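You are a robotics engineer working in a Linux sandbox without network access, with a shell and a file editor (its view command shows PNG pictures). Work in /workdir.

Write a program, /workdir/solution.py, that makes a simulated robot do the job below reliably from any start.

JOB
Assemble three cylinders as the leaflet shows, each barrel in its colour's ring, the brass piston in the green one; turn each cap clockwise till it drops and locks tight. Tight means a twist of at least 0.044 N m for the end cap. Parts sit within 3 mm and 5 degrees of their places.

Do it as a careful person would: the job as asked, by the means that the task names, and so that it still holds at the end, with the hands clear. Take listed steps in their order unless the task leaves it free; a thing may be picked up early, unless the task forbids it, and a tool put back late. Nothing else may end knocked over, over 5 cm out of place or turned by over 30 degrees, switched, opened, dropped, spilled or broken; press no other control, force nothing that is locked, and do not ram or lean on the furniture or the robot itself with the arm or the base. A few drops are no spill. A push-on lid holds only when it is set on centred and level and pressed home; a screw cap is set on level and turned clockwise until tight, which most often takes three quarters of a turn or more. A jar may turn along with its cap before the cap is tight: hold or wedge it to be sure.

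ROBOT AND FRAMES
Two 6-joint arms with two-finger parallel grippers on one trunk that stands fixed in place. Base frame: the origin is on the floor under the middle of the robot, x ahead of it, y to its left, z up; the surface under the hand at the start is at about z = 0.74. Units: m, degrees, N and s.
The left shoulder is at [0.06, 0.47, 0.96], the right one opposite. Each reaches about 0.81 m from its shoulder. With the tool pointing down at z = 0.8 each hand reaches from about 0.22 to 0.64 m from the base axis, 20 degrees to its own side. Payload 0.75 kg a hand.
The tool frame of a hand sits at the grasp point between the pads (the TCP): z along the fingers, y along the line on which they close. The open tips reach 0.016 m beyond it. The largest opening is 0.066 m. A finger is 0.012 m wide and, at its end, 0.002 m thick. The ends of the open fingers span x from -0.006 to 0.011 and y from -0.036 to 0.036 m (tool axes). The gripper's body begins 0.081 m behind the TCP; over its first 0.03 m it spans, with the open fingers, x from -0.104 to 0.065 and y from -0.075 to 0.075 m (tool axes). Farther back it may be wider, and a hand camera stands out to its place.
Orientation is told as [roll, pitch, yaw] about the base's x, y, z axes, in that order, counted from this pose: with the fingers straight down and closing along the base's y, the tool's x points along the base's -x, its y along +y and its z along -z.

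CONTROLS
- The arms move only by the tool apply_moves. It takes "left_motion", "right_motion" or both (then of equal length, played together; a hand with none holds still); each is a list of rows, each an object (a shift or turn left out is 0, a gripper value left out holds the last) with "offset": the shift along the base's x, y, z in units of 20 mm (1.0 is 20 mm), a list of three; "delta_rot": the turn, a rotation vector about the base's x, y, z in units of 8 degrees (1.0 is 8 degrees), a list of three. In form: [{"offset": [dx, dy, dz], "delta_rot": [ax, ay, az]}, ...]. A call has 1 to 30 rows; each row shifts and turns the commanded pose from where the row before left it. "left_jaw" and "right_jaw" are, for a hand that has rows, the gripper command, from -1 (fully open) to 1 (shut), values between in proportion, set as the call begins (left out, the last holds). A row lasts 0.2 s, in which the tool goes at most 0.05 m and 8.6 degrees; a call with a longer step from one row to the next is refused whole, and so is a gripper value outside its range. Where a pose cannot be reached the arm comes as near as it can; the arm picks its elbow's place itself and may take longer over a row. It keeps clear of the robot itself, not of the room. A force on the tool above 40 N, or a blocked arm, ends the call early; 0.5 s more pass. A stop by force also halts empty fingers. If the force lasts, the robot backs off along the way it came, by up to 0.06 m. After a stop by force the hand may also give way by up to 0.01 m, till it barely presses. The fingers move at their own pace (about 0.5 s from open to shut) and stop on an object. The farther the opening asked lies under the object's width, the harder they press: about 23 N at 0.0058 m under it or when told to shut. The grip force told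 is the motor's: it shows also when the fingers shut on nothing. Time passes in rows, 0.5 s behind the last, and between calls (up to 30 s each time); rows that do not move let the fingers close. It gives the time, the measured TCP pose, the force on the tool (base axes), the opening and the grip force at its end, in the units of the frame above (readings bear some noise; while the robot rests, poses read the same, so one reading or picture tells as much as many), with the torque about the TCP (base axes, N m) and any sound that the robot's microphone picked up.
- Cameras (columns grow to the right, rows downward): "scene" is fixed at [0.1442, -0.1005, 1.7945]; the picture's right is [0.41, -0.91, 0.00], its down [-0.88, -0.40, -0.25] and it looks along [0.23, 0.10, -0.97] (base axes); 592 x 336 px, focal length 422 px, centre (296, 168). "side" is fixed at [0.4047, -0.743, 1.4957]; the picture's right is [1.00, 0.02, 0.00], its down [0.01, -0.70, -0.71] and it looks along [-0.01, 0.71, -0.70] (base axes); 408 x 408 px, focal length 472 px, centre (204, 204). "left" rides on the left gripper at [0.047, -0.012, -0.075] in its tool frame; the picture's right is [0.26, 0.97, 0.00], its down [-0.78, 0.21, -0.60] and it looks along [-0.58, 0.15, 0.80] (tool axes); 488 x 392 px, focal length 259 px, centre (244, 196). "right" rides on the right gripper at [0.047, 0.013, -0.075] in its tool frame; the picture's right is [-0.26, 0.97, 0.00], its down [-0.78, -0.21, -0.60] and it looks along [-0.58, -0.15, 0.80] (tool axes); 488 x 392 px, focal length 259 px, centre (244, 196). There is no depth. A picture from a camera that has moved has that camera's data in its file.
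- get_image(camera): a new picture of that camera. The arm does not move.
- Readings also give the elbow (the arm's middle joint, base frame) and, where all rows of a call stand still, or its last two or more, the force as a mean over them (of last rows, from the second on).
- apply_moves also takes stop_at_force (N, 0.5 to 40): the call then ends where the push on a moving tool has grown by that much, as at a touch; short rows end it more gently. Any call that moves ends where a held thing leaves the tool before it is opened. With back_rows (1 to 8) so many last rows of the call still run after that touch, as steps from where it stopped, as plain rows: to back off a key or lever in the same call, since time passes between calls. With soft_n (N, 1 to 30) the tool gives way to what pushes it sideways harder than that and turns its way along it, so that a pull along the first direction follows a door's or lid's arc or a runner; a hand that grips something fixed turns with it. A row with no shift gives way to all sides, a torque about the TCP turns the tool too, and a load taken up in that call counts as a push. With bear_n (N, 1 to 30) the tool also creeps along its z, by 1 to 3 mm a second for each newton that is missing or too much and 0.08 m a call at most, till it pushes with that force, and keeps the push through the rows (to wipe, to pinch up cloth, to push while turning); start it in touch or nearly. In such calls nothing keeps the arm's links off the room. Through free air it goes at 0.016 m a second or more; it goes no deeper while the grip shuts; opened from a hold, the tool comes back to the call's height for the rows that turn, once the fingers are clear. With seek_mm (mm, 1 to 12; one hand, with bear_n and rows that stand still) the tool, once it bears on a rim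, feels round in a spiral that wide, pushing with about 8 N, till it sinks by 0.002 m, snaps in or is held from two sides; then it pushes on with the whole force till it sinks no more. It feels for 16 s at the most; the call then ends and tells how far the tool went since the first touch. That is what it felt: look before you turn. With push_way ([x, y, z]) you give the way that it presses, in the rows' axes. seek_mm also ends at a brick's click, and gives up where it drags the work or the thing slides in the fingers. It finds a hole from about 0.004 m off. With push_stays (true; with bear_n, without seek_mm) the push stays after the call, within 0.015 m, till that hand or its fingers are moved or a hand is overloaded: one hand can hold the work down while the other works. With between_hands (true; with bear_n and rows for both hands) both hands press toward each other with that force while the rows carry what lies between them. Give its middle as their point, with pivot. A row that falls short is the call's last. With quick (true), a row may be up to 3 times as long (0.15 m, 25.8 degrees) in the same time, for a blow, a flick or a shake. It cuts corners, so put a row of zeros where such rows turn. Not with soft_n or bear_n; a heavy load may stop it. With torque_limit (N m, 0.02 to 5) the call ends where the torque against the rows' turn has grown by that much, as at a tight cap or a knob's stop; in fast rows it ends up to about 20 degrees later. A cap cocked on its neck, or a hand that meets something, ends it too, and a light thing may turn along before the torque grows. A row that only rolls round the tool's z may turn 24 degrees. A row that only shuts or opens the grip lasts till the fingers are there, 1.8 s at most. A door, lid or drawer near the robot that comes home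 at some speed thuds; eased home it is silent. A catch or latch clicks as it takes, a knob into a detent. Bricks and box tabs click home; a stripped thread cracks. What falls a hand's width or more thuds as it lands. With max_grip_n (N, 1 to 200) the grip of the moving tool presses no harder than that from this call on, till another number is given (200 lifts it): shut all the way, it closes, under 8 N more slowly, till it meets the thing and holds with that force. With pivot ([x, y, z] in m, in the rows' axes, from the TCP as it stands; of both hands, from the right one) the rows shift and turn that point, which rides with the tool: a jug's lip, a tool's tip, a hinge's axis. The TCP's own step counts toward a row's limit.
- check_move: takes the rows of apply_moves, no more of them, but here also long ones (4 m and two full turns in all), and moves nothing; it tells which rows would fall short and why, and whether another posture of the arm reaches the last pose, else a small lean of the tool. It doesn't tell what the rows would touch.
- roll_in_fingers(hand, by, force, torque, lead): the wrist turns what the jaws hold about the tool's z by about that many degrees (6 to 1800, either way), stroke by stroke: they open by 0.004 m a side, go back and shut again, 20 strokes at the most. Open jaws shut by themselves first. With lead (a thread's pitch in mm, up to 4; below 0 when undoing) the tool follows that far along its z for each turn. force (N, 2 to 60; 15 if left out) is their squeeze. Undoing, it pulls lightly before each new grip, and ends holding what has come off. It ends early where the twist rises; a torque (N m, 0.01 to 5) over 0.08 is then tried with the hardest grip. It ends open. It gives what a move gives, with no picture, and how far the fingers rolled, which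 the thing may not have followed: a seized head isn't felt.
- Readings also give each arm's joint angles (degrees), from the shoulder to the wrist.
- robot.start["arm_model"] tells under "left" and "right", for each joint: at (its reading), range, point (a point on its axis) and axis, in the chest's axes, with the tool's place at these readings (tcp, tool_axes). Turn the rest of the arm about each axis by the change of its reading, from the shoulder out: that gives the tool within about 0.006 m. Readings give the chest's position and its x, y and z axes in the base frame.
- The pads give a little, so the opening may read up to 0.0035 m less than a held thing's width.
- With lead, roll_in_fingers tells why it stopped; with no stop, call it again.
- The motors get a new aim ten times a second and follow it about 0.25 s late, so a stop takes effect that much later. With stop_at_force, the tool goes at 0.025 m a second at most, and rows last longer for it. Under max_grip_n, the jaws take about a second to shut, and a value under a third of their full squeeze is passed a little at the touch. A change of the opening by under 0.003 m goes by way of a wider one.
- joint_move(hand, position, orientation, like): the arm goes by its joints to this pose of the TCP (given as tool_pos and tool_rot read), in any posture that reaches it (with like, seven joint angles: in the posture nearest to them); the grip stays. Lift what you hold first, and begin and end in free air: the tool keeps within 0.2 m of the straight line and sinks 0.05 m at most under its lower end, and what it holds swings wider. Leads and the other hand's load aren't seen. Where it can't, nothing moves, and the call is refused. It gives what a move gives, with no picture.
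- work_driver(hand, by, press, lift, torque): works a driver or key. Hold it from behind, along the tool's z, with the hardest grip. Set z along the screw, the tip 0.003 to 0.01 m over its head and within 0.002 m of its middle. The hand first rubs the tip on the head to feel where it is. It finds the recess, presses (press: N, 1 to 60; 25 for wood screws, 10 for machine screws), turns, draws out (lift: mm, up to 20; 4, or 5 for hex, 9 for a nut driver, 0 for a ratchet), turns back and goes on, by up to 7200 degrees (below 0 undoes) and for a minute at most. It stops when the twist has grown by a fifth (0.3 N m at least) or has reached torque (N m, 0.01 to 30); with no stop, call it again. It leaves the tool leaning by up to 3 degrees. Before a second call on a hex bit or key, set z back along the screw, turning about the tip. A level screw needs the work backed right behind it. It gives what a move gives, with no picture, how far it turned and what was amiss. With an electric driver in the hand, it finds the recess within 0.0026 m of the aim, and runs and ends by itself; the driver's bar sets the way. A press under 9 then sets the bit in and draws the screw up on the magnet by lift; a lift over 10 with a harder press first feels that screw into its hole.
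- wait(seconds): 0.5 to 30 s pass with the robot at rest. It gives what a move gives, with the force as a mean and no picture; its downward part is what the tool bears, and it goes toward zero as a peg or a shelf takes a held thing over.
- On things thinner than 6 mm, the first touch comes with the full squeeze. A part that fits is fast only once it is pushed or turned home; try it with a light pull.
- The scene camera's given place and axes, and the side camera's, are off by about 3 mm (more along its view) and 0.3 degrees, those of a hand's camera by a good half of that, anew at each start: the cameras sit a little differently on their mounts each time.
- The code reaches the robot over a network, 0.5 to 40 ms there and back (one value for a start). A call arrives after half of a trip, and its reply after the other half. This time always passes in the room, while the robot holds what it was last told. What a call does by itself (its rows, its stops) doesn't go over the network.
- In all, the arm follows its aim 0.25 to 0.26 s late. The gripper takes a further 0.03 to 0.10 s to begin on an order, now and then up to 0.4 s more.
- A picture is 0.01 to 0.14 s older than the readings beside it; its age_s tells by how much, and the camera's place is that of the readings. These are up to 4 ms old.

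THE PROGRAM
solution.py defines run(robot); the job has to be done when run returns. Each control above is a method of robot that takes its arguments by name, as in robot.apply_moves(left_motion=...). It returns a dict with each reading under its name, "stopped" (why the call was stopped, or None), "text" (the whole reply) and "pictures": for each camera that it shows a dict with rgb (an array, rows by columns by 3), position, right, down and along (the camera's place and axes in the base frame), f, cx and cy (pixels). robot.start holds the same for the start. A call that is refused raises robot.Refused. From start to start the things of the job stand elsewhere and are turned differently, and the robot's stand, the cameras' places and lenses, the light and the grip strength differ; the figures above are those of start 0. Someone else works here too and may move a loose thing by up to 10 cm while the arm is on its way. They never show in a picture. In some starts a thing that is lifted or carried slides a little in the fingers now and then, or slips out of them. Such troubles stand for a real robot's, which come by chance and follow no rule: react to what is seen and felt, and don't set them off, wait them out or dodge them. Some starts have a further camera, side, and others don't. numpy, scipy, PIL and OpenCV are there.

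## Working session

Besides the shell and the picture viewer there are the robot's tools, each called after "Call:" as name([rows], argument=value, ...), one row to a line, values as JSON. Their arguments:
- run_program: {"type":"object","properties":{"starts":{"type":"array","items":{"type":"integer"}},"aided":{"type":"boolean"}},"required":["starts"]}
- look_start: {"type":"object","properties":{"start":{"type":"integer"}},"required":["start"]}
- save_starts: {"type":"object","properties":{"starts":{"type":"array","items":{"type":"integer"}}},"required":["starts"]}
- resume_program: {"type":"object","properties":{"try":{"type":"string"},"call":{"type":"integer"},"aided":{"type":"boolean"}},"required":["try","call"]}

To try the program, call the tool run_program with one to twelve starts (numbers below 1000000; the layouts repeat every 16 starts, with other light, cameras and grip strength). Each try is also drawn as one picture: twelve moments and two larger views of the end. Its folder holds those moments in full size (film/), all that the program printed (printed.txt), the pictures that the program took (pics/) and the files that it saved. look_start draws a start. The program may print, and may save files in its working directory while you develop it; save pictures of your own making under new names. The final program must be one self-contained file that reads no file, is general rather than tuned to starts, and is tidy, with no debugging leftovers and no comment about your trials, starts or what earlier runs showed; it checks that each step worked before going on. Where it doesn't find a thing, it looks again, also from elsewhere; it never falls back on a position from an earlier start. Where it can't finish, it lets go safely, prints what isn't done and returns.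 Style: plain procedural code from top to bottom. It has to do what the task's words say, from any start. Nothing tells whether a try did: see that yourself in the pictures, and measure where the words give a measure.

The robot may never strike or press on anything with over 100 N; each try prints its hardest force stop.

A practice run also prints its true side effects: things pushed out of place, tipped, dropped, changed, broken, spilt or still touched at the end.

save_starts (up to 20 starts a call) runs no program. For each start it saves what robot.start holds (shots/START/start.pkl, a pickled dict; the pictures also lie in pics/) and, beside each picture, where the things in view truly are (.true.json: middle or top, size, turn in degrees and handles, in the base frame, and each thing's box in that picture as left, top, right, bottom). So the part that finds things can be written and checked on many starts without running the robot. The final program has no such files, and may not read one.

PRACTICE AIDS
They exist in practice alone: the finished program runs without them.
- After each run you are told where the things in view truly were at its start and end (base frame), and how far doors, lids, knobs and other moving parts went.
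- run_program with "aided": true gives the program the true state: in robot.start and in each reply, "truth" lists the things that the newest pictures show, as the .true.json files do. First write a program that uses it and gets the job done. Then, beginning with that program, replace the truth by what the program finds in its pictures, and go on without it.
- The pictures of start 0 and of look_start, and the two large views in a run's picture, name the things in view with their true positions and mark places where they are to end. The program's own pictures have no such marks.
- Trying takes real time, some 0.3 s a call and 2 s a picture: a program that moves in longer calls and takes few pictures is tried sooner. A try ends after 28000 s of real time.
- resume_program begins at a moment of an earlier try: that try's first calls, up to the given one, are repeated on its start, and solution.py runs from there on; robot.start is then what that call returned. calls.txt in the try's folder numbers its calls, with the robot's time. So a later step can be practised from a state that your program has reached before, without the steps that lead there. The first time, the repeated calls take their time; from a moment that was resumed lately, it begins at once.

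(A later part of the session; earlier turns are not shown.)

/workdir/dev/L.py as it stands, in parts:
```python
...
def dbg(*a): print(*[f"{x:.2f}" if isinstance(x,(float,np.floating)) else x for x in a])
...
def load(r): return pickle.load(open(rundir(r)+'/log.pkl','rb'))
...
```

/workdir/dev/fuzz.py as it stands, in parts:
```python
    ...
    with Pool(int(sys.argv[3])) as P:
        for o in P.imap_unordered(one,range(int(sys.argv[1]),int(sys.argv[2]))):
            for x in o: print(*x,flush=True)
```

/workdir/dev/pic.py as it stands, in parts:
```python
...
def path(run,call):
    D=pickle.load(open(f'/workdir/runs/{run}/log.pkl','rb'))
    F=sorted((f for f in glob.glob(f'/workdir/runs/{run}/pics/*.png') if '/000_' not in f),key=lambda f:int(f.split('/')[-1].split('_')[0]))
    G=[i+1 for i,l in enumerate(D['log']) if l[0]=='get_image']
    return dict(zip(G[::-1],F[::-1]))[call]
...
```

```bash
cd /workdir/dev; export OMP_NUM_THREADS=1 OPENBLAS_NUM_THREADS=1; python3 fuzz.py 16 150 2 > fuzz.out 2>&1; cat fuzz.out
```

```text
Still running in the background as job /tmp/bash_jobs.1000/84716494a88c (pid 18121).
```

```bash
cat /workdir/dev/fuzz.out | cut -c1-150
```

```text
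tight 44 take brass piston -21 -4
tight 48 give spring 7 96
tight 86 inspect -17 -3
tight 112 take spring -15 -3
```

```bash
cd /workdir/dev; export OMP_NUM_THREADS=1 OPENBLAS_NUM_THREADS=1; sed -e "s/if ex>6 or room<0: out.append.*/if room<0: out.append(('tight',seed,tag,a['hand'],'from',true_pose(a)[:3,3],'to',goal[:3,3],'leaf',w['leaflet'][:2,3],[(i,true_pose(a,q)[:3,3],round(finger_gap(true_pose(a,q),a['opening'],b)\/MM),round(body_gap(true_pose(a,q),b)\/MM),int(np.argmin([body_gap(true_pose(a,q),x[None]) for x in b]))) for i,q in enumerate(path) if min(finger_gap(true_pose(a,q),a['opening'],b),body_gap(true_pose(a,q),b))<0.0],len(path)))/" -e "s/range(int(sys.argv\[1\]),int(sys.argv\[2\]))/[44,86,112]/" fuzz.py > fuzz2.py; python3 fuzz2.py 0 0 2 | cut -c1-500
```

```text
tight 86 inspect right from [ 0.75 -0.29  0.8 ] to [0.51 0.02 0.81] leaf [ 0.78 -0.05] [(0, array([ 0.75, -0.29,  0.91]), -5, 42, 13), (1, array([ 0.72, -0.27,  0.91]), -3, 45, 14)] 22
tight 44 take brass piston right from [ 0.46 -0.05  0.82] to [ 0.65 -0.33  0.8 ] leaf [ 0.72 -0.1 ] [(33, array([ 0.64, -0.32,  0.91]), -4, 14, 14)] 35
tight 112 take spring right from [ 0.37 -0.12  0.82] to [ 0.58 -0.43  0.8 ] leaf [ 0.65 -0.16] [(16, array([ 0.44, -0.34,  0.91]), 55, -3, 13)] 24
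```

Call:
run_program(starts=[611233,622342,633455,644564,655677,766782,777891,888906,919019,930121])

```text
start 611233: the program ran to its end; ended at 1498 s after 669 calls; force stops 0; side effects: none; picture: runs/068_start611233/film.png
truly, at the start (base frame, m): wide-bore barrel middle [0.451, -0.089, 0.752], turned -165.0 degrees; large piston middle [0.382, -0.148, 0.751], turned 88.0 degrees; coil spring middle [0.585, 0.034, 0.748], turned -6.0 degrees; narrow-bore barrel middle [0.381, 0.039, 0.752], turned -120.0 degrees; small piston middle [0.734, -0.235, 0.751], turned 76.0 degrees; coil spring middle [0.5, -0.217, 0.75], turned -150.0 degrees; wide-bore barrel middle [0.42, 0.206, 0.752], turned 21.0 degrees; large piston middle [0.439, 0.032, 0.751], turned 10.0 degrees; coil spring middle [0.363, -0.276, 0.748], turned -123.0 degrees; end cap middle [0.433, -0.232, 0.764], turned -91.0 degrees; end cap middle [0.432, -0.29, 0.764], turned -56.0 degrees; end cap middle [0.431, -0.348, 0.764], turned -21.0 degrees; cap stand middle [0.432, -0.29, 0.752], turned -91.0 degrees; small parts tray middle [0.57, -0.325, 0.744], turned -90.0 degrees; red tape gun middle [0.509, 0.419, 0.769], turned 10.0 degrees
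truly, at the end (base frame, m): wide-bore barrel middle [0.52, 0.0, 0.766], turned -106.0 degrees; large piston middle [0.519, -0.16, 0.767], turned 23.0 degrees; coil spring middle [0.661, -0.008, 0.748], turned 0.0 degrees; narrow-bore barrel middle [0.519, -0.08, 0.766], turned -140.0 degrees; small piston middle [0.519, -0.08, 0.767], turned -42.0 degrees; coil spring middle [0.52, -0.08, 0.769], turned -157.0 degrees; wide-bore barrel middle [0.519, -0.16, 0.766], turned -115.0 degrees; coil spring middle [0.52, 0.0, 0.769], turned 97.0 degrees; end cap middle [0.433, -0.232, 0.764], turned -91.0 degrees; end cap middle [0.432, -0.29, 0.764], turned -56.0 degrees; end cap middle [0.431, -0.348, 0.764], turned -21.0 degrees; red tape gun middle [0.509, 0.419, 0.769], turned 10.0 degrees; cap stand middle [0.432, -0.29, 0.752], turned -91.0 degrees; black lead middle [0.428, -0.575, 0.743]; black plug middle [0.555, -0.551, 0.746], turned -90.0 degrees; small parts tray middle [0.57, -0.325, 0.744], turned -90.0 degrees
truly, parts that move: brown carton back bottom flap turns from 90 (shut) to 0 (open) degrees: 0 at the start, 0 to 0 on the way, 0 at the end; brown carton right bottom flap turns from 90 (shut) to 0 (open) degrees: -0 at the start, -0 to -0 on the way, -0 at the end; brown carton right wall turns from 90 (shut) to 0 (open) degrees: 2 at the start, 2 to 2 on the way, 2 at the end; brown carton back wall turns from 90 (shut) to 0 (open) degrees: 178 at the start, 178 to 178 on the way, 178 at the end; brown carton back top flap turns from 90 (shut) to 0 (open) degrees: 0 at the start, 0 to 0 on the way, 0 at the end
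Stopped: no spring is to be seen
Not done: the spring for the white ring
Not done: the cap for the yellow ring
Not done: the cap for the green ring
Not done: the cap for the white ring

start 622342: the program ran to its end; ended at 964 s after 717 calls; force stops 0; side effects: none; picture: runs/068_start622342/film.png
truly, at the start (base frame, m): wide-bore barrel middle [0.586, -0.059, 0.752], turned 178.0 degrees; large piston middle [0.525, -0.108, 0.751], turned 75.0 degrees; coil spring middle [0.41, 0.045, 0.748], turned 141.0 degrees; narrow-bore barrel middle [0.308, -0.073, 0.752], turned -87.0 degrees; small piston middle [0.387, -0.298, 0.751], turned 52.0 degrees; coil spring middle [0.418, -0.175, 0.748], turned 9.0 degrees; wide-bore barrel middle [0.351, 0.045, 0.752], turned -71.0 degrees; large piston middle [0.723, -0.351, 0.751], turned -25.0 degrees; coil spring middle [0.419, -0.212, 0.748], turned 40.0 degrees; end cap middle [0.324, -0.173, 0.764], turned -101.0 degrees; end cap middle [0.313, -0.23, 0.764], turned -66.0 degrees; end cap middle [0.302, -0.287, 0.764], turned -31.0 degrees; cap stand middle [0.313, -0.23, 0.752], turned -101.0 degrees; small parts tray middle [0.52, -0.325, 0.744], turned -90.0 degrees
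truly, at the end (base frame, m): wide-bore barrel middle [0.47, 0.0, 0.766], turned 85.0 degrees; large piston middle [0.469, 0.0, 0.767], turned 0.0 degrees; coil spring middle [0.469, -0.158, 0.769], turned 7.0 degrees; narrow-bore barrel middle [0.47, -0.08, 0.766], turned 32.0 degrees; small piston middle [0.47, -0.079, 0.767], turned -123.0 degrees; coil spring middle [0.469, -0.08, 0.769], turned -165.0 degrees; wide-bore barrel middle [0.469, -0.16, 0.766], turned 136.0 degrees; large piston middle [0.47, -0.16, 0.767], turned -131.0 degrees; end cap middle [0.469, -0.16, 0.779], turned 138.0 degrees; end cap middle [0.47, 0.0, 0.779], turned 86.0 degrees; end cap middle [0.47, -0.08, 0.779], turned 35.0 degrees; red tape gun middle [0.459, 0.419, 0.769], turned 10.0 degrees; black lead middle [0.378, -0.575, 0.743]; black plug middle [0.505, -0.551, 0.746], turned -90.0 degrees; small parts tray middle [0.52, -0.325, 0.744], turned -90.0 degrees; black plug middle [0.505, -0.599, 0.746], turned -90.0 degrees
truly, parts that move: brown carton right wall turns from 90 (shut) to 0 (open) degrees: 2 at the start, 2 to 2 on the way, 2 at the end; brown carton back bottom flap turns from 90 (shut) to 0 (open) degrees: 0 at the start, 0 to 0 on the way, 0 at the end; brown carton right bottom flap turns from 90 (shut) to 0 (open) degrees: -0 at the start, -0 to -0 on the way, -0 at the end; brown carton back wall turns from 90 (shut) to 0 (open) degrees: 178 at the start, 178 to 178 on the way, 178 at the end

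start 633455: the program ran to its end; ended at 983 s after 754 calls; force stops 0; side effects: none; picture: runs/068_start633455/film.png
truly, at the start (base frame, m): wide-bore barrel middle [0.571, 0.069, 0.752], turned -6.0 degrees; large piston middle [0.38, -0.105, 0.751], turned 11.0 degrees; coil spring middle [0.571, -0.153, 0.748], turned -126.0 degrees; narrow-bore barrel middle [0.41, -0.166, 0.752], turned -135.0 degrees; small piston middle [0.612, -0.396, 0.751], turned -16.0 degrees; coil spring middle [0.352, -0.037, 0.748], turned 47.0 degrees; wide-bore barrel middle [0.416, 0.126, 0.752], turned 161.0 degrees; large piston middle [0.394, 0.027, 0.751], turned -177.0 degrees; coil spring middle [0.286, -0.142, 0.748], turned 44.0 degrees; end cap middle [0.403, -0.28, 0.764], turned -88.0 degrees; end cap middle [0.405, -0.338, 0.764], turned -53.0 degrees; end cap middle [0.407, -0.396, 0.764], turned -18.0 degrees; cap stand middle [0.405, -0.338, 0.752], turned -88.0 degrees; small parts tray middle [0.52, -0.325, 0.744], turned -90.0 degrees; red tape gun middle [0.459, 0.419, 0.769], turned 10.0 degrees; leaflet middle [0.765, -0.118, 0.873], turned -83.0 degrees
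truly, at the end (base frame, m): wide-bore barrel middle [0.471, 0.0, 0.766], turned -91.0 degrees; large piston middle [0.471, 0.0, 0.767], turned -171.0 degrees; coil spring middle [0.469, -0.079, 0.769], turned 108.0 degrees; narrow-bore barrel middle [0.47, -0.08, 0.766], turned 23.0 degrees; small piston middle [0.47, -0.079, 0.767], turned -119.0 degrees; coil spring middle [0.469, -0.158, 0.769], turned -95.0 degrees; wide-bore barrel middle [0.47, -0.16, 0.766], turned 87.0 degrees; large piston middle [0.47, -0.159, 0.767], turned 23.0 degrees; coil spring middle [0.471, -0.001, 0.769], turned -147.0 degrees; end cap middle [0.47, -0.16, 0.779], turned 103.0 degrees; end cap middle [0.471, 0.0, 0.779], turned 150.0 degrees; end cap middle [0.47, -0.08, 0.779], turned 26.0 degrees; red tape gun middle [0.459, 0.419, 0.769], turned 10.0 degrees; cap stand middle [0.405, -0.338, 0.752], turned -88.0 degrees; black lead middle [0.378, -0.575, 0.743]; black plug middle [0.505, -0.551, 0.746], turned -90.0 degrees
truly, parts that move: brown carton right wall turns from 90 (shut) to 0 (open) degrees: 2 at the start, 2 to 2 on the way, 2 at the end; brown carton right bottom flap turns from 90 (shut) to 0 (open) degrees: -0 at the start, -0 to -0 on the way, -0 at the end; brown carton back bottom flap turns from 90 (shut) to 0 (open) degrees: 0 at the start, 0 to 0 on the way, 0 at the end; brown carton back wall turns from 90 (shut) to 0 (open) degrees: 178 at the start, 178 to 178 on the way, 178 at the end

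start 644564: the program ran to its end; ended at 1001 s after 745 calls; force stops 0; side effects: none; picture: runs/068_start644564/film.png
truly, at the start (base frame, m): wide-bore barrel middle [0.533, -0.058, 0.752], turned 108.0 degrees; large piston middle [0.415, 0.05, 0.751], turned 60.0 degrees; coil spring middle [0.514, -0.135, 0.748], turned -40.0 degrees; narrow-bore barrel middle [0.38, 0.294, 0.752], turned -123.0 degrees; small piston middle [0.336, -0.002, 0.751], turned 100.0 degrees; coil spring middle [0.594, -0.172, 0.75], turned 30.0 degrees; wide-bore barrel middle [0.387, 0.206, 0.752], turned -31.0 degrees; large piston middle [0.419, -0.099, 0.751], turned 39.0 degrees; coil spring middle [0.293, -0.125, 0.748], turned -6.0 degrees; end cap middle [0.389, -0.167, 0.764], turned -76.0 degrees; end cap middle [0.403, -0.223, 0.764], turned -41.0 degrees; end cap middle [0.417, -0.279, 0.764], turned -6.0 degrees; cap stand middle [0.403, -0.223, 0.752], turned -76.0 degrees; small parts tray middle [0.528, -0.239, 0.744], turned -95.0 degrees; red tape gun middle [0.459, 0.519, 0.769], turned 10.0 degrees; black lead middle [0.378, -0.475, 0.743]
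truly, at the end (base frame, m): wide-bore barrel middle [0.47, 0.1, 0.766], turned 12.0 degrees; large piston middle [0.47, 0.1, 0.767], turned -80.0 degrees; coil spring middle [0.469, -0.058, 0.769], turned 179.0 degrees; narrow-bore barrel middle [0.47, 0.02, 0.766], turned -103.0 degrees; small piston middle [0.47, 0.02, 0.767], turned 8.0 degrees; coil spring middle [0.47, 0.019, 0.769], turned -52.0 degrees; wide-bore barrel middle [0.47, -0.06, 0.766], turned -50.0 degrees; large piston middle [0.469, -0.059, 0.767], turned -90.0 degrees; coil spring middle [0.47, 0.099, 0.769], turned -130.0 degrees; end cap middle [0.47, 0.02, 0.779], turned -106.0 degrees; end cap middle [0.47, -0.06, 0.779], turned -63.0 degrees; end cap middle [0.47, 0.1, 0.779], turned 133.0 degrees; black lead middle [0.378, -0.475, 0.743]; red tape gun middle [0.459, 0.519, 0.769], turned 10.0 degrees; black plug middle [0.505, -0.451, 0.746], turned -90.0 degrees; black plug middle [0.505, -0.499, 0.746], turned -90.0 degrees
truly, parts that move: brown carton right bottom flap turns from 90 (shut) to 0 (open) degrees: -0 at the start, -0 to -0 on the way, -0 at the end

start 655677: the program ran to its end; ended at 951 s after 751 calls; force stops 0; side effects: none; picture: runs/068_start655677/film.png
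truly, at the start (base frame, m): wide-bore barrel middle [0.36, 0.049, 0.752], turned 174.0 degrees; large piston middle [0.419, -0.09, 0.751], turned -153.0 degrees; coil spring middle [0.334, -0.228, 0.748], turned 120.0 degrees; narrow-bore barrel middle [0.556, 0.323, 0.752], turned 10.0 degrees; small piston middle [0.573, -0.01, 0.751], turned 113.0 degrees; coil spring middle [0.698, -0.237, 0.748], turned 75.0 degrees; wide-bore barrel middle [0.332, -0.114, 0.752], turned -168.0 degrees; large piston middle [0.545, -0.055, 0.751], turned 132.0 degrees; coil spring middle [0.607, -0.07, 0.748], turned -156.0 degrees; end cap middle [0.4, -0.221, 0.764], turned -93.0 degrees; end cap middle [0.398, -0.279, 0.764], turned -58.0 degrees; end cap middle [0.395, -0.337, 0.764], turned -23.0 degrees; cap stand middle [0.398, -0.279, 0.752], turned -93.0 degrees; small parts tray middle [0.52, -0.275, 0.744], turned -90.0 degrees; black plug middle [0.505, -0.501, 0.746], turned -90.0 degrees; black lead middle [0.378, -0.525, 0.743]
truly, at the end (base frame, m): wide-bore barrel middle [0.471, 0.05, 0.766], turned 102.0 degrees; large piston middle [0.469, -0.111, 0.767], turned 68.0 degrees; coil spring middle [0.469, 0.048, 0.769], turned -130.0 degrees; narrow-bore barrel middle [0.47, -0.03, 0.766], turned -47.0 degrees; small piston middle [0.47, -0.029, 0.767], turned -2.0 degrees; coil spring middle [0.47, -0.03, 0.769], turned 4.0 degrees; wide-bore barrel middle [0.469, -0.11, 0.766], turned 127.0 degrees; large piston middle [0.47, 0.049, 0.767], turned -1.0 degrees; coil spring middle [0.469, -0.11, 0.769], turned 94.0 degrees; end cap middle [0.471, 0.05, 0.779], turned -136.0 degrees; end cap middle [0.469, -0.11, 0.779], turned 129.0 degrees; end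 cap middle [0.47, -0.03, 0.779], turned -45.0 degrees; red tape gun middle [0.459, 0.469, 0.769], turned 10.0 degrees; black lead middle [0.378, -0.525, 0.743]; cap stand middle [0.397, -0.28, 0.752], turned -93.0 degrees; black plug middle [0.505, -0.501, 0.746], turned -90.0 degrees
truly, parts that move: brown carton right wall turns from 90 (shut) to 0 (open) degrees: 2 at the start, 2 to 2 on the way, 2 at the end; brown carton right bottom flap turns from 90 (shut) to 0 (open) degrees: -0 at the start, -0 to -0 on the way, -0 at the end; brown carton back bottom flap turns from 90 (shut) to 0 (open) degrees: 0 at the start, 0 to 0 on the way, 0 at the end; brown carton back wall turns from 90 (shut) to 0 (open) degrees: 178 at the start, 178 to 178 on the way, 178 at the end

start 766782: the program ran to its end; ended at 1108 s after 819 calls; force stops 1, the hardest at 40 N; side effects: none; picture: runs/068_start766782/film.png
truly, at the start (base frame, m): wide-bore barrel middle [0.477, 0.202, 0.752], turned 64.0 degrees; large piston middle [0.28, 0.051, 0.751], turned 146.0 degrees; coil spring middle [0.303, -0.291, 0.748], turned 162.0 degrees; narrow-bore barrel middle [0.491, 0.126, 0.752], turned -34.0 degrees; small piston middle [0.604, -0.254, 0.751], turned -156.0 degrees; coil spring middle [0.284, -0.002, 0.748], turned -43.0 degrees; wide-bore barrel middle [0.345, 0.023, 0.752], turned 33.0 degrees; large piston middle [0.471, -0.067, 0.751], turned 82.0 degrees; coil spring middle [0.581, -0.315, 0.748], turned -4.0 degrees; end cap middle [0.362, -0.127, 0.764], turned -121.0 degrees; end cap middle [0.332, -0.177, 0.764], turned -86.0 degrees; end cap middle [0.303, -0.227, 0.764], turned -51.0 degrees; cap stand middle [0.332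, -0.177, 0.752], turned -121.0 degrees; small parts tray middle [0.47, -0.225, 0.744], turned -90.0 degrees; red tape gun middle [0.409, 0.519, 0.769], turned 10.0 degrees; leaflet middle [0.667, -0.011, 0.873], turned -94.0 degrees
truly, at the end (base frame, m): wide-bore barrel middle [0.42, 0.1, 0.766], turned -102.0 degrees; large piston middle [0.42, 0.101, 0.767], turned 18.0 degrees; coil spring middle [0.42, -0.059, 0.769], turned -42.0 degrees; narrow-bore barrel middle [0.419, 0.02, 0.766], turned -160.0 degrees; small piston middle [0.419, 0.02, 0.767], turned 117.0 degrees; coil spring middle [0.419, 0.1, 0.769], turned 179.0 degrees; wide-bore barrel middle [0.42, -0.06, 0.766], turned -112.0 degrees; large piston middle [0.42, -0.06, 0.767], turned -86.0 degrees; coil spring middle [0.42, 0.02, 0.769], turned -125.0 degrees; end cap middle [0.419, 0.02, 0.779], turned 85.0 degrees; end cap middle [0.42, 0.1, 0.779], turned 21.0 degrees; end cap middle [0.42, -0.06, 0.779], turned 117.0 degrees; red tape gun middle [0.409, 0.519, 0.769], turned 10.0 degrees; black lead middle [0.328, -0.475, 0.743]; black plug middle [0.455, -0.451, 0.746], turned -90.0 degrees; black plug middle [0.455, -0.499, 0.746], turned -90.0 degrees

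start 777891: the program ran to its end; ended at 1068 s after 830 calls; force stops 0; side effects: none; picture: runs/068_start777891/film.png
truly, at the start (base frame, m): wide-bore barrel middle [0.271, 0.23, 0.752], turned -122.0 degrees; large piston middle [0.285, -0.163, 0.751], turned 89.0 degrees; coil spring middle [0.301, -0.027, 0.748], turned -106.0 degrees; narrow-bore barrel middle [0.358, 0.161, 0.752], turned -130.0 degrees; small piston middle [0.653, -0.324, 0.751], turned -165.0 degrees; coil spring middle [0.469, -0.134, 0.748], turned 21.0 degrees; wide-bore barrel middle [0.512, -0.033, 0.752], turned 161.0 degrees; large piston middle [0.234, -0.198, 0.751], turned 130.0 degrees; coil spring middle [0.504, -0.228, 0.748], turned 5.0 degrees; end cap middle [0.315, -0.223, 0.764], turned -76.0 degrees; end cap middle [0.329, -0.279, 0.764], turned -41.0 degrees; end cap middle [0.342, -0.335, 0.764], turned -6.0 degrees; cap stand middle [0.329, -0.279, 0.752], turned -76.0 degrees; small parts tray middle [0.47, -0.325, 0.744], turned -90.0 degrees
truly, at the end (base frame, m): wide-bore barrel middle [0.42, 0.0, 0.766], turned -5.0 degrees; large piston middle [0.42, 0.0, 0.767], turned 36.0 degrees; coil spring middle [0.419, -0.08, 0.769], turned 126.0 degrees; narrow-bore barrel middle [0.419, -0.08, 0.766], turned -67.0 degrees; small piston middle [0.419, -0.08, 0.767], turned 77.0 degrees; coil spring middle [0.42, -0.159, 0.769], turned -111.0 degrees; wide-bore barrel middle [0.42, -0.16, 0.766], turned -3.0 degrees; large piston middle [0.421, -0.159, 0.767], turned 15.0 degrees; coil spring middle [0.419, 0.001, 0.769], turned -53.0 degrees; end cap middle [0.419, -0.08, 0.779], turned 174.0 degrees; end cap middle [0.42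, 0.0, 0.779], turned -127.0 degrees; end cap middle [0.42, -0.16, 0.779], turned -122.0 degrees; red tape gun middle [0.409, 0.419, 0.769], turned 10.0 degrees; black plug middle [0.455, -0.551, 0.746], turned -90.0 degrees; black lead middle [0.328, -0.575, 0.743]; cap stand middle [0.328, -0.279, 0.752], turned -76.0 degrees
truly, parts that move: brown carton right wall turns from 90 (shut) to 0 (open) degrees: 2 at the start, 2 to 2 on the way, 2 at the end; brown carton right bottom flap turns from 90 (shut) to 0 (open) degrees: -0 at the start, -0 to -0 on the way, -0 at the end

start 888906: the program ran to its end; ended at 1126 s after 889 calls; force stops 0; side effects: none; picture: runs/068_start888906/film.png
truly, at the start (base frame, m): wide-bore barrel middle [0.537, 0.06, 0.752], turned 130.0 degrees; large piston middle [0.415, -0.14, 0.751], turned 113.0 degrees; coil spring middle [0.589, -0.24, 0.748], turned 28.0 degrees; narrow-bore barrel middle [0.372, 0.158, 0.752], turned -30.0 degrees; small piston middle [0.327, -0.111, 0.751], turned -144.0 degrees; coil spring middle [0.691, -0.235, 0.748], turned 41.0 degrees; wide-bore barrel middle [0.316, -0.06, 0.752], turned -8.0 degrees; large piston middle [0.517, -0.163, 0.751], turned -164.0 degrees; coil spring middle [0.545, -0.082, 0.748], turned 59.0 degrees; end cap middle [0.364, -0.197, 0.764], turned -110.0 degrees; end cap middle [0.344, -0.251, 0.764], turned -75.0 degrees; end cap middle [0.324, -0.306, 0.764], turned -40.0 degrees; cap stand middle [0.344, -0.251, 0.752], turned -110.0 degrees; small parts tray middle [0.52, -0.275, 0.744], turned -90.0 degrees; red tape gun middle [0.459, 0.469, 0.769], turned 10.0 degrees; leaflet middle [0.73, 0.042, 0.873], turned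 -87.0 degrees
truly, at the end (base frame, m): wide-bore barrel middle [0.47, 0.05, 0.766], turned -8.0 degrees; large piston middle [0.47, 0.05, 0.767], turned 5.0 degrees; coil spring middle [0.469, -0.109, 0.769], turned -82.0 degrees; narrow-bore barrel middle [0.471, -0.03, 0.766], turned 64.0 degrees; small piston middle [0.47, -0.03, 0.767], turned 179.0 degrees; coil spring middle [0.471, -0.03, 0.769], turned -33.0 degrees; wide-bore barrel middle [0.47, -0.11, 0.766], turned -87.0 degrees; large piston middle [0.469, -0.11, 0.767], turned 57.0 degrees; end cap middle [0.47, -0.11, 0.779], turned 35.0 degrees; end cap middle [0.47, 0.05, 0.779], turned 8.0 degrees; end cap middle [0.471, -0.03, 0.779], turned -51.0 degrees; red tape gun middle [0.459, 0.469, 0.769], turned 10.0 degrees; black lead middle [0.378, -0.525, 0.743]; black plug middle [0.505, -0.501, 0.746], turned -90.0 degrees; black plug middle [0.505, -0.549, 0.746], turned -90.0 degrees; cap stand middle [0.343, -0.252, 0.752], turned -110.0 degrees
truly, parts that move: brown carton right wall turns from 90 (shut) to 0 (open) degrees: 2 at the start, 2 to 2 on the way, 2 at the end; brown carton right bottom flap turns from 90 (shut) to 0 (open) degrees: -0 at the start, -0 to -0 on the way, -0 at the end; brown carton back wall turns from 90 (shut) to 0 (open) degrees: 178 at the start, 178 to 178 on the way, 178 at the end

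start 919019: the program ran to its end; ended at 1080 s after 776 calls; force stops 0; side effects: none; picture: runs/068_start919019/film.png
truly, at the start (base frame, m): wide-bore barrel middle [0.601, 0.026, 0.752], turned -43.0 degrees; large piston middle [0.364, 0.081, 0.751], turned -100.0 degrees; coil spring middle [0.479, -0.068, 0.748], turned -14.0 degrees; narrow-bore barrel middle [0.433, 0.115, 0.752], turned 66.0 degrees; small piston middle [0.68, -0.235, 0.751], turned 164.0 degrees; wide-bore barrel middle [0.598, 0.235, 0.752], turned -15.0 degrees; large piston middle [0.408, -0.043, 0.751], turned -13.0 degrees; coil spring middle [0.597, -0.042, 0.748], turned -123.0 degrees; end cap middle [0.426, -0.104, 0.764], turned -91.0 degrees; end cap middle [0.424, -0.162, 0.764], turned -56.0 degrees; end cap middle [0.423, -0.22, 0.764], turned -21.0 degrees; cap stand middle [0.424, -0.162, 0.752], turned -91.0 degrees; small parts tray middle [0.57, -0.175, 0.744], turned -90.0 degrees; red tape gun middle [0.509, 0.569, 0.769], turned 10.0 degrees; leaflet middle [0.767, 0.117, 0.873], turned -87.0 degrees; black lead middle [0.428, -0.425, 0.743]
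truly, at the end (base frame, m): wide-bore barrel middle [0.52, 0.15, 0.766], turned -107.0 degrees; large piston middle [0.52, 0.15, 0.767], turned 176.0 degrees; coil spring middle [0.52, 0.07, 0.769], turned -35.0 degrees; narrow-bore barrel middle [0.52, 0.07, 0.766], turned 12.0 degrees; small piston middle [0.52, 0.07, 0.767], turned 119.0 degrees; coil spring middle [0.521, 0.151, 0.769], turned 105.0 degrees; wide-bore barrel middle [0.52, -0.01, 0.766], turned -75.0 degrees; large piston middle [0.52, -0.011, 0.767], turned -34.0 degrees; coil spring middle [0.519, -0.013, 0.769], turned -161.0 degrees; end cap middle [0.52, 0.15, 0.779], turned 133.0 degrees; end cap middle [0.52, 0.07, 0.779], turned 132.0 degrees; end cap middle [0.52, -0.01, 0.779], turned 45.0 degrees; black lead middle [0.428, -0.425, 0.743]; blue lead middle [0.428, -0.575, 0.743]; black plug middle [0.555, -0.449, 0.746], turned -90.0 degrees; red tape gun middle [0.509, 0.569, 0.769], turned 10.0 degrees

start 930121: the program ran to its end; ended at 1096 s after 874 calls; force stops 0; side effects: none; picture: runs/068_start930121/film.png
truly, at the start (base frame, m): wide-bore barrel middle [0.598, 0.338, 0.752], turned -121.0 degrees; large piston middle [0.293, -0.039, 0.751], turned -56.0 degrees; coil spring middle [0.392, -0.13, 0.748], turned 160.0 degrees; narrow-bore barrel middle [0.36, -0.017, 0.752], turned -39.0 degrees; small piston middle [0.566, -0.073, 0.751], turned -62.0 degrees; coil spring middle [0.54, -0.029, 0.748], turned -175.0 degrees; wide-bore barrel middle [0.381, 0.094, 0.752], turned -7.0 degrees; large piston middle [0.449, -0.17, 0.754], turned -148.0 degrees; coil spring middle [0.59, -0.147, 0.748], turned 107.0 degrees; end cap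 middle [0.364, -0.19, 0.764], turned -114.0 degrees; end cap middle [0.341, -0.243, 0.764], turned -79.0 degrees; end cap middle [0.318, -0.297, 0.764], turned -44.0 degrees; cap stand middle [0.341, -0.243, 0.752], turned -114.0 degrees; small parts tray middle [0.52, -0.275, 0.744], turned -90.0 degrees; leaflet middle [0.731, -0.134, 0.873], turned -95.0 degrees
truly, at the end (base frame, m): wide-bore barrel middle [0.47, 0.05, 0.766], turned 75.0 degrees; large piston middle [0.47, 0.05, 0.767], turned 176.0 degrees; coil spring middle [0.469, 0.049, 0.769], turned 150.0 degrees; narrow-bore barrel middle [0.47, -0.031, 0.766], turned 155.0 degrees; small piston middle [0.47, -0.031, 0.767], turned -165.0 degrees; coil spring middle [0.47, -0.031, 0.769], turned 75.0 degrees; wide-bore barrel middle [0.47, -0.11, 0.766], turned -172.0 degrees; large piston middle [0.469, -0.11, 0.767], turned 74.0 degrees; coil spring middle [0.469, -0.11, 0.769], turned -10.0 degrees; end cap middle [0.47, 0.05, 0.779], turned -158.0 degrees; end cap middle [0.47, -0.031, 0.779], turned -87.0 degrees; end cap middle [0.47, -0.11, 0.779], turned -171.0 degrees; red tape gun middle [0.459, 0.469, 0.769], turned 10.0 degrees; black lead middle [0.378, -0.525, 0.743]; black plug middle [0.505, -0.501, 0.746], turned -90.0 degrees; black plug middle [0.505, -0.549, 0.746], turned -90.0 degrees
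truly, parts that move: brown carton right bottom flap turns from 90 (shut) to 0 (open) degrees: -0 at the start, -0 to -0 on the way, -0 at the end; brown carton right wall turns from 90 (shut) to 0 (open) degrees: 2 at the start, 2 to 2 on the way, 2 at the end
```

```bash
cd /workdir; for d in runs/068_*; do echo $d $(grep joint_move $d/calls.txt | awk '{print $1"@"$2}' | tr '\n' ' ') "| pics" $(grep -c get_image $d/calls.txt); done; python3 - <<'EOF'
import pickle,glob
s=pickle.load(open(sorted(glob.glob('/workdir/shots/*/start.pkl'))[0],'rb'))
m=s['arm_model']['right']
print([ (j['range']) for j in (m['joints'] if 'joints' in m else m) if isinstance(j,dict)] or m)
EOF
cat dev/t94.py; cd dev; for r in 061 062 064 065; do python3 t94.py $r | tail -3 | cut -c1-300; done
```

```text
runs/068_start611233 1@0.7 3@5.2 | pics 154
runs/068_start622342 1@0.8 3@5.6 | pics 103
runs/068_start633455 1@0.8 3@5.2 | pics 107
runs/068_start644564 1@0.7 3@4.4 | pics 105
runs/068_start655677 1@0.7 3@5.2 | pics 104
runs/068_start766782 1@0.8 3@4.4 266@374.1 | pics 115
runs/068_start777891 1@0.7 3@5.2 | pics 114
runs/068_start888906 1@0.8 3@4.8 | pics 119
runs/068_start919019 1@0.8 3@4.4 | pics 112
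runs/068_start930121 1@0.7 3@4.8 | pics 114
{'at': [60.76, 18.74, 0.0, 60.99, 0.1, 101.5, 60.41], 'range': [[-175.0, 175.0], [-104.0, 70.0], [0.0, 0.0], [2.0, 178.0], [-175.0, 175.0], [-105.0, 126.0], [-175.0, 175.0]], 'point': [[0.06, -0.47, -0.0481], [0.06, -0.47, 0.0], [0.06, -0.47, 0.0], [0.1346, -0.3367, 0.265], [0.2308, -0.165, 0.3006], [0.2788, -0.0791, 0.3184], [0.2776, -0.081, 0.2137]], 'axis': [[0.0, 0.0, 1.0], [-0.8726, 0.4885, 0.0], [0.0, 0.0, 0.0], [-0.8726, 0.4885, 0.0], [0.4807, 0.8586, 0.1782], [-0.8727, 0.4882, 0.0018], [-0.0121, -0.018, -0.9998]], 'slides': [False, False, False, False, False, False, False], 'tcp': [0.2765, -0.0827, 0.1187], 'tool_axes': [[-0.9999, -0.0055, 0.0114], [-0.0057, 0.9998, -0.0179], [-0.0113, -0.018, -0.9998]]}
from L import *
out=[]
for d in sorted(sum([glob.glob('/workdir/runs/%s*'%a) for a in sys.argv[1:]],[])):
    if not os.path.exists(d+'/log.pkl'): continue
    r=d.split('/')[-1]; D=load(r); S={}
    for l in D['log']:
        T=[] if isinstance(l[2],str) else l[2].get('truth',[])
        for b in T:
            if b['name']=='wide-bore barrel' and abs(b['centre'][2]-.7665)<.001:
                s={t['name'].split()[-1]:t for t in T if length(np.array(t['centre'][:2])-b['centre'][:2])<.008}
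                if len(s)==4 and s['cap']['centre'][2]<.7805:
                    c=np.round(b['centre'][:2],2); p=np.array(s['spring']['centre'][:2])
                    S.setdefault(tuple(c),{})[b['yaw']]=[length(p-q)*1000 for q in (c,b['centre'][:2],s['piston']['centre'][:2])]+[length(c-b['centre'][:2])*1000]
    for c,v in S.items():
        if len(v)>=8:
            a=np.array(list(v.values())); out.append((*np.sqrt(np.maximum((a**2).mean(0)-[1/6,1/3,1/3,0],0)),len(v),r))
out.sort(key=lambda x:-x[1]); print(len(out))
for o in out[:22]: print('jig %.2f barrel %.2f piston %.2f | b-jig %.2f n%d %s'%o)
jig 0.58 barrel 0.71 piston 0.00 | b-jig 0.67 n18 061_start418
jig 0.75 barrel 0.71 piston 1.00 | b-jig 0.82 n18 061_start419
jig 0.82 barrel 0.68 piston 0.19 | b-jig 0.61 n19 061_start414
jig 1.03 barrel 0.88 piston 1.20 | b-jig 0.75 n9 062_start428
jig 0.78 barrel 0.75 piston 1.03 | b-jig 0.58 n18 062_start424
jig 0.82 barrel 0.71 piston 0.00 | b-jig 0.33 n18 062_start432
jig 0.88 barrel 0.85 piston 1.23 | b-jig 0.56 n19 064_start440
jig 0.58 barrel 0.82 piston 0.67 | b-jig 0.71 n18 064_start438
jig 0.94 barrel 0.71 piston 0.97 | b-jig 0.58 n18 064_start435
jig 0.75 barrel 0.85 piston 1.05 | b-jig 0.75 n18 065_start452
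jig 1.09 barrel 0.82 piston 0.00 | b-jig 0.69 n17 065_start447
jig 0.78 barrel 0.00 piston 0.00 | b-jig 0.88 n18 065_start436
```

```bash
cd /workdir; (cd dev; python3 t94.py 061 062 064 065 | head -12); sed -n '252,272p' runs/068_start766782/calls.txt | tr '\n' ';'; cat > dev/seq.py <<'EOF'
import glob,cv2,numpy as np,os,json,sys
run,a,b=sys.argv[1],int(sys.argv[2]),int(sys.argv[3])
C=[int(l.split()[0]) for l in open(f'/workdir/runs/{run}/calls.txt') if 'get_image' in l]
F=sorted((f for f in glob.glob(f'/workdir/runs/{run}/pics/*.png') if '/000_' not in f),key=lambda f:int(os.path.basename(f).split('_')[0]))
ims=[]
for n,f in list(zip(C[::-1],F[::-1]))[::-1]:
    if a<=n<=b:
        c=json.load(open(f[:-3]+'json'))
        im=cv2.resize(cv2.imread(f),(366,294)); cv2.putText(im,'%d '%n+os.path.basename(f)[:-4]+' %.2f %.2f %.2f'%tuple(c['position']),(3,15),0,.5,(0,255,255),1); ims.append(im)
ims=ims[:16]; ims+=[ims[0]*0]*(-len(ims)%4)
cv2.imwrite('/workdir/v/a.png',np.vstack([np.hstack(ims[i:i+4]) for i in range(0,len(ims),4)]))
EOF
python3 dev/seq.py 068_start766782 240 285
```

```text
83
jig 2.61 barrel 2.63 piston 1.93 | b-jig 0.40 n19 062_start424
jig 2.10 barrel 2.56 piston 1.87 | b-jig 0.80 n17 062_start431
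jig 2.67 barrel 2.54 piston 1.99 | b-jig 0.42 n17 065_start449
jig 2.37 barrel 2.40 piston 1.65 | b-jig 0.65 n19 061_start412
jig 2.51 barrel 2.35 piston 1.37 | b-jig 0.53 n18 064_start437
jig 2.05 barrel 2.33 piston 1.83 | b-jig 0.71 n18 062_start430
jig 2.30 barrel 2.29 piston 1.67 | b-jig 0.33 n18 062_start433
jig 2.19 barrel 2.26 piston 1.58 | b-jig 0.41 n18 062_start432
jig 2.12 barrel 2.25 piston 1.80 | b-jig 0.54 n17 062_start425
jig 2.38 barrel 2.20 piston 1.43 | b-jig 0.67 n18 064_start439
jig 2.07 barrel 2.04 piston 1.93 | b-jig 0.25 n16 065_start448
252 362.5 s apply_moves;253 363.2 s apply_moves;254 365.1 s apply_moves;255 365.9 s apply_moves;256 366.6 s apply_moves;257 367.4 s apply_moves;258 368.1 s apply_moves;259 368.9 s apply_moves;260 369.6 s apply_moves;261 370.4 s apply_moves;262 371.1 s apply_moves;263 371.8 s apply_moves;264 372.6 s apply_moves;265 373.3 s apply_moves;266 374.1 s joint_move;267 374.8 s apply_moves;268 376.7 s apply_moves;269 379.2 s apply_moves;270 382.1 s apply_moves;271 382.1 s get_image;272 384.5 s apply_moves;
```

View /workdir/v/a.png

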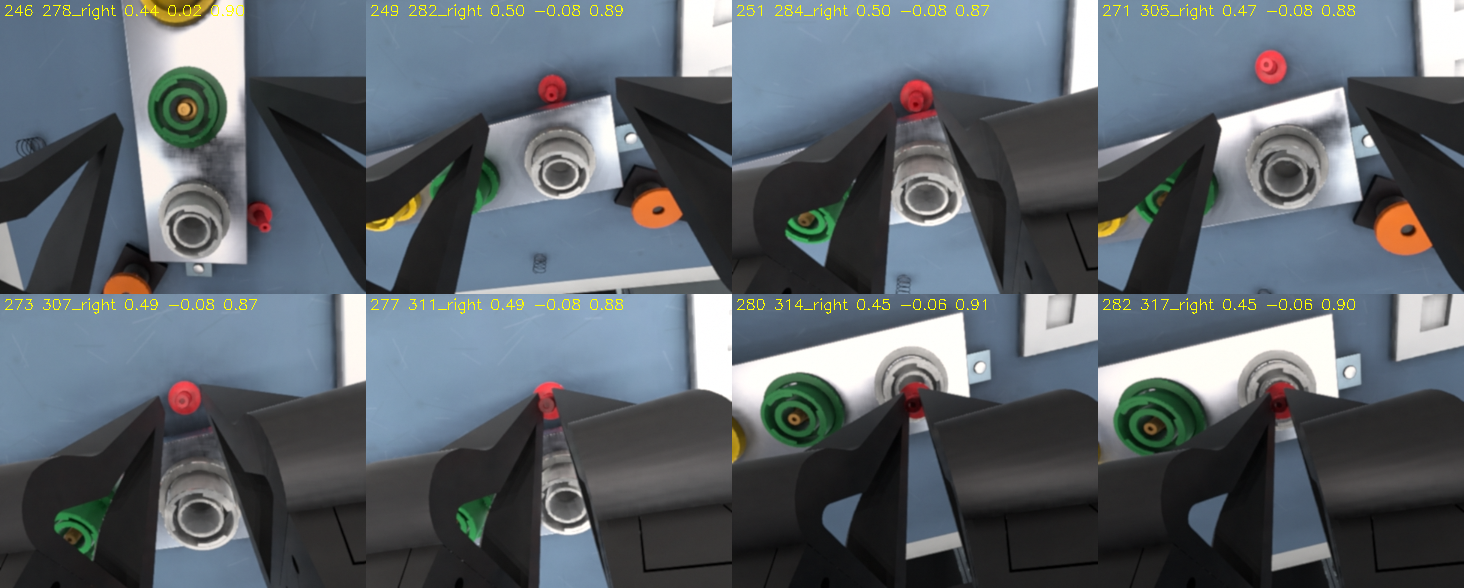

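```bash
cd /workdir; for r in 061_start414 062_start430 065_start446; do echo $r; grep -A7 "plan red piston \[4[67]" runs/$r/dbg.txt | grep -E "plan|at grip|closed|unsettled|TROUBLE" | head -5 | cut -c1-140; done; cat dev/t100.py | cut -c1-260; cd dev; python3 t100.py 065_start446 right 302 316 | cut -c1-200
```

```text
061_start414
[338]  plan red piston [462.92 -72.27 740.  ] right tilt -10.00 yaw 180.00 cost 0.99 True
[345]   at grip [ 0.57 -0.5   0.54  0.04  0.14  0.23]
[346]   closed 6.60
062_start430
[270]  plan red piston [476.2  -65.57 740.  ] right tilt -10.00 yaw 180.00 cost 1.00 True
[279]   at grip [-0.25 -0.47  0.09  0.05  0.26 -0.81]
[280]   closed 6.40
065_start446
[295]  plan red piston [470.31 -74.95 740.  ] right tilt -10.00 yaw 180.00 cost 0.99 True
[314]    unsettled [ -3.94  -5.04 -14.01  -1.15   1.43   0.56]
[314]   at grip [ 3.37  4.78 13.86  0.85 -1.43  0.43]
[315]   closed 0.00
[315] TROUBLE the fingers have missed the red piston
from L import *
r,h,a,b=sys.argv[1],sys.argv[2],int(sys.argv[3]),int(sys.argv[4]); D=load(r); T=[t for t in trace(D,h) if a<=t['i']<=b]
P0=forward(h,T[0]['q']); O=outward({'hand':h},P0[:3,3]); print(T[0]['q']/DEG)
for t in T:
    print(t['i'],len(t['path']),'dq',(t['q']-T[0]['q'])[:5]/DEG,'urge',(t['c']-balanced(t['q']))[:5]/DEG,'rtz',np.round((forward(h,t['q'])-P0)[:3,3]@O/MM,1),'Fz',t['r'][h+'_force'][2])
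[  48.15   51.     65.88   -8.29   55.89 -124.18]
302 1 dq [0. 0. 0. 0. 0.] urge [ 0.03 -1.2   0.78  0.09 -0.21] rtz [0. 0. 0.] Fz -1.4
303 1 dq [ 0.01 -0.33  0.62  0.4  -0.37] urge [-0.01 -1.17  0.63 -0.02 -0.14] rtz [-1.4  1.3  0.1] Fz -1.6
304 7 dq [ 0.26 -0.3   0.77 -0.59 -0.85] urge [ 0.13  1.97  0.41 -0.   -1.25] rtz [-0.4  1.1 -0.4] Fz 16.7
305 1 dq [ 0.25 -0.3   0.78 -0.56 -0.97] urge [ 0.01  1.71  0.27  0.01 -1.79] rtz [-0.   1.2 -0.4] Fz 19.1
306 1 dq [ 0.32 -0.32  0.8  -0.72 -1.07] urge [-0.07  1.75  0.09  0.25 -2.24] rtz [ 0.3  1.4 -0.2] Fz 16.3
307 1 dq [ 0.3  -0.3   0.74 -0.69 -1.17] urge [ 0.02  1.69  0.23  0.22 -2.68] rtz [ 0.9  1.4 -0.1] Fz 18.7
308 1 dq [ 0.41 -0.26  0.75 -0.86 -1.69] urge [-0.1   1.7   0.26  0.43 -2.47] rtz [ 2.6  2.2 -0.2] Fz 20.6
309 1 dq [ 0.36 -0.3   0.79 -0.67 -2.19] urge [ 0.05  1.78  0.21  0.17 -2.02] rtz [4.1 2.5 0.2] Fz 19.5
310 1 dq [ 0.36 -0.29  0.79 -0.57 -2.2 ] urge [-0.    1.73  0.25 -0.02 -1.82] rtz [4.1 2.8 0.1] Fz 18.4
311 1 dq [ 0.35 -0.29  0.77 -0.66 -2.2 ] urge [ 0.    1.71  0.29 -0.07 -1.63] rtz [4.3 2.5 0.2] Fz 17.6
312 1 dq [ 0.38 -0.29  0.77 -0.69 -2.2 ] urge [-0.02  1.75  0.17 -0.15 -1.38] rtz [4.3 2.6 0.2] Fz 16.2
313 1 dq [ 0.44 -0.29  0.79 -1.01 -2.28] urge [-0.07  1.75  0.16  0.06 -1.03] rtz [4.5 2.4 0.2] Fz 16.0
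314 1 dq [ 0.48 -0.29  0.79 -1.09 -2.19] urge [-0.04  1.73  0.08  0.11 -0.84] rtz [4.2 2.6 0.2] Fz 13.3
315 8 dq [ 0.26 -0.23  0.74 -1.28 -1.86] urge [ 0.18  1.67  0.13  0.29 -1.17] rtz [ 3.3 -0.3 -0.2] Fz 13.9
316 1 dq [ 0.23 -0.25  0.73 -1.17 -1.79] urge [-0.11  0.39 -0.18 -0.25  0.02] rtz [ 3.1 -0.3  0. ] Fz 3.2
```

```bash
cd /workdir; grep -E "^\[(29[0-9]|30[0-9]|31[0-9]|32[0-9])\]" runs/065_start446/dbg.txt | cut -c1-150; cd dev; python3 t100.py 065_start446 right 295 305 | cut -c1-200; python3 - <<'EOF'
from L import *
D=load('065_start446')
for i in (298,299,301,303,304,314,315,316):
    r=D['log'][i-1][2]; print(i,D['log'][i-1][0],r['right_tool_pos'],r['right_tool_rot'],r['right_force'],r['right_torque'],r['right_grip_width'],[ (t['centre']) for t in r.get('truth',[]) if t['name']=='large piston'])
EOF
```

```text
[295]     jig right 0.83 [-0.49 -0.24  1.02 -0.06 -0.03  0.05]
[295]   inner brass piston True 0.47 0.02 T<piston 420,20,767 y-114 t0>
[295]   gap error -0.13
[295] STEP red piston white
[295]  plan red piston [470.31 -74.95 740.  ] right tilt -10.00 yaw 180.00 cost 0.99 True
[298]     jig right 0.80 [-0.48 -0.38  0.63  0.26  0.26 -0.09]
[298]   examine red piston 0.74 [-1.06  0.09  0.  ] lean 0.28 T<piston 471,-67,751 y82 t0>
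[300]   examine red piston 0.75 [ 5.81 -0.58 10.77] lean 109.15 T<piston 471,-67,751 y82 t0>
[314]    unsettled [ -3.94  -5.04 -14.01  -1.15   1.43   0.56]
[314]   at grip [ 3.37  4.78 13.86  0.85 -1.43  0.43]
[315]   closed 0.00
[315] TROUBLE the fingers have missed the red piston
[318] STEP red piston white
[318]  plan red piston [475.06 -75.44 750.78] right tilt -20.00 yaw 180.00 cost 54.39 False
[320]     jig right 0.85 [-0.28  0.1   0.63  0.3   0.22 -0.07]
[320]   examine red piston 0.06 [ -8.19  -7.44 -10.82] lean 0.00 T<piston 503,-94,747 y-10 t109>
[320] TROUBLE the red piston is not where it was
[323] STEP red piston white
[325]     jig right 0.78 [ 0.72  0.59 -0.05  0.99  1.41 -0.17]
[327]     jig right 0.80 [ 0.3   0.35  0.47 -0.27 -0.43 -0.11]
[327]   examine red piston 0.93 [-0.54 -0.72 -0.  ] lean 108.36 T<piston 503,-94,747 y-10 t109>
[327]  plan red piston [ 497.52 -110.79  750.82] right tilt -10.00 yaw 240.00 cost 41.90 False
[ 47.15  47.37  61.07  -1.38  62.77 -82.21]
296 30 dq [0. 0. 0. 0. 0.] urge [ 0.3  -0.44 -0.09 -0.2   0.01] rtz [0. 0. 0.] Fz -0.4
297 10 dq [ 0.32  1.71  0.62 -6.59 -1.26] urge [ 0.21  0.64  0.63 -0.14 -0.19] rtz [ -2.3 -16.8 -18.3] Fz 1.8
299 5 dq [ 0.36  3.81  1.74 -6.63 -4.46] urge [ 0.24  0.66  0.42 -0.3  -0.02] rtz [ -3.4 -15.8 -43.9] Fz 1.9
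301 1 dq [ 1.03  3.87  4.11 -7.3  -6.07] urge [ 0.1  -0.97  0.54  0.02 -0.23] rtz [-11.1 -10.8 -55.8] Fz -2.5
302 1 dq [ 1.    3.63  4.81 -6.9  -6.88] urge [ 0.03 -1.2   0.78  0.09 -0.21] rtz [-11.7  -9.8 -56.9] Fz -1.4
303 1 dq [ 1.01  3.3   5.44 -6.5  -7.25] urge [-0.01 -1.17  0.63 -0.02 -0.14] rtz [-13.1  -8.4 -56.8] Fz -1.6
304 7 dq [ 1.26  3.33  5.58 -7.49 -7.72] urge [ 0.13  1.97  0.41 -0.   -1.25] rtz [-12.1  -8.6 -57.3] Fz 16.7
305 1 dq [ 1.26  3.33  5.59 -7.46 -7.85] urge [ 0.01  1.71  0.27  0.01 -1.79] rtz [-11.7  -8.6 -57.3] Fz 19.1Traceback (most recent call last):
  File "<stdin>", line 4, in <module>
KeyError: 'right_tool_pos'
```

```bash
cd /workdir/dev; python3 t94.py 03 04 05 | head -14; python3 - <<'EOF'
from L import *
import re
# force and height miss during the settling at a grip
rows=[]
for d in sorted(glob.glob('/workdir/runs/06[1245]_*')):
    r=d.split('/')[-1]; D=load(r); L=D['log']
    for line in open(d+'/dbg.txt'):
        m=re.match(r'\[(\d+)\]\s+at grip \[(.*)\]',line)
        if not m: continue
        i=int(m[1]); miss=[float(x) for x in m[2].split()]; h='left' if 'left_motion' in L[i-1][1] else 'right'
        j=i
        while len(L[j-1][1][h+'_motion'])==1: j-=1
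        F=[L[k-1][2][h+'_force'][2] for k in range(j,i+1)]
        dz=(L[j-1][2][h+'_tool_pos'][2]-L[i-1][2][h+'_tool_pos'][2])*1000+miss[2]
        rows.append((dz,max(F),miss[2],np.hypot(*miss[:2]),r,i))
a=np.array([x[:4] for x in rows]); print(len(a)); print(np.percentile(a,[0,1,50,95,99,99.7,100],axis=0))
for k in range(4): print([(round(x[k],1),x[4][-3:],x[5]) for x in sorted(rows,key=lambda x:-x[k])[:5]])
EOF
cd ..; grep -hE "examine .* lean (8|9|10)[0-9]\.[0-9]* T<.* t[0-9]>" runs/0[56]*/dbg.txt | cut -c1-130
```

```text
180
jig 2.89 barrel 2.93 piston 1.99 | b-jig 0.75 n16 035_start6
jig 2.32 barrel 2.77 piston 1.94 | b-jig 0.82 n18 033_start3
jig 2.38 barrel 2.76 piston 1.73 | b-jig 0.75 n18 040_start44
jig 2.78 barrel 2.75 piston 1.89 | b-jig 0.33 n18 034_start0
jig 2.74 barrel 2.73 piston 1.70 | b-jig 0.82 n18 059_start409
jig 2.61 barrel 2.62 piston 1.76 | b-jig 0.47 n9 059_start400
jig 2.64 barrel 2.60 piston 1.96 | b-jig 0.00 n17 033_start9
jig 2.34 barrel 2.56 piston 1.79 | b-jig 0.94 n17 041_start59
jig 2.74 barrel 2.55 piston 1.82 | b-jig 0.49 n17 037_start39
jig 2.60 barrel 2.55 piston 2.02 | b-jig 0.34 n17 053_start314174
jig 2.70 barrel 2.52 piston 1.80 | b-jig 0.54 n17 045_start23003
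jig 2.71 barrel 2.50 piston 1.88 | b-jig 0.59 n17 040_start50
jig 2.74 barrel 2.44 piston 1.89 | b-jig 0.62 n18 037_start38
555
[[-4.49 -0.4  -2.36  0.03]
 [-3.46  0.15 -1.29  0.08]
 [-0.89  1.4  -0.35  0.53]
 [ 3.37  2.4   1.    0.84]
 [ 5.67  3.09  1.27  0.92]
 [ 9.08  9.74  4.03  2.98]
 [13.26 20.6  13.86  5.85]]
[(13.3, '446', 314), (10.2, '427', 321), (8.5, '413', 225), (6.7, '434', 273), (6.7, '413', 396)]
[(20.6, '446', 314), (19.6, '427', 321), (4.7, '427', 345), (3.3, '411', 49), (3.3, '428', 277)]
[(13.9, '446', 314), (9.4, '427', 321), (1.3, '438', 305), (1.3, '421', 186), (1.3, '426', 300)]
[(np.float64(5.8), '446', 314), (np.float64(4.5), '427', 321), (np.float64(2.2), '427', 416), (np.float64(1.3), '427', 826), (np.float64(1.2), '427', 584)]
[300]   examine red piston 0.75 [ 5.81 -0.58 10.77] lean 109.15 T<piston 471,-67,751 y82 t0>
```

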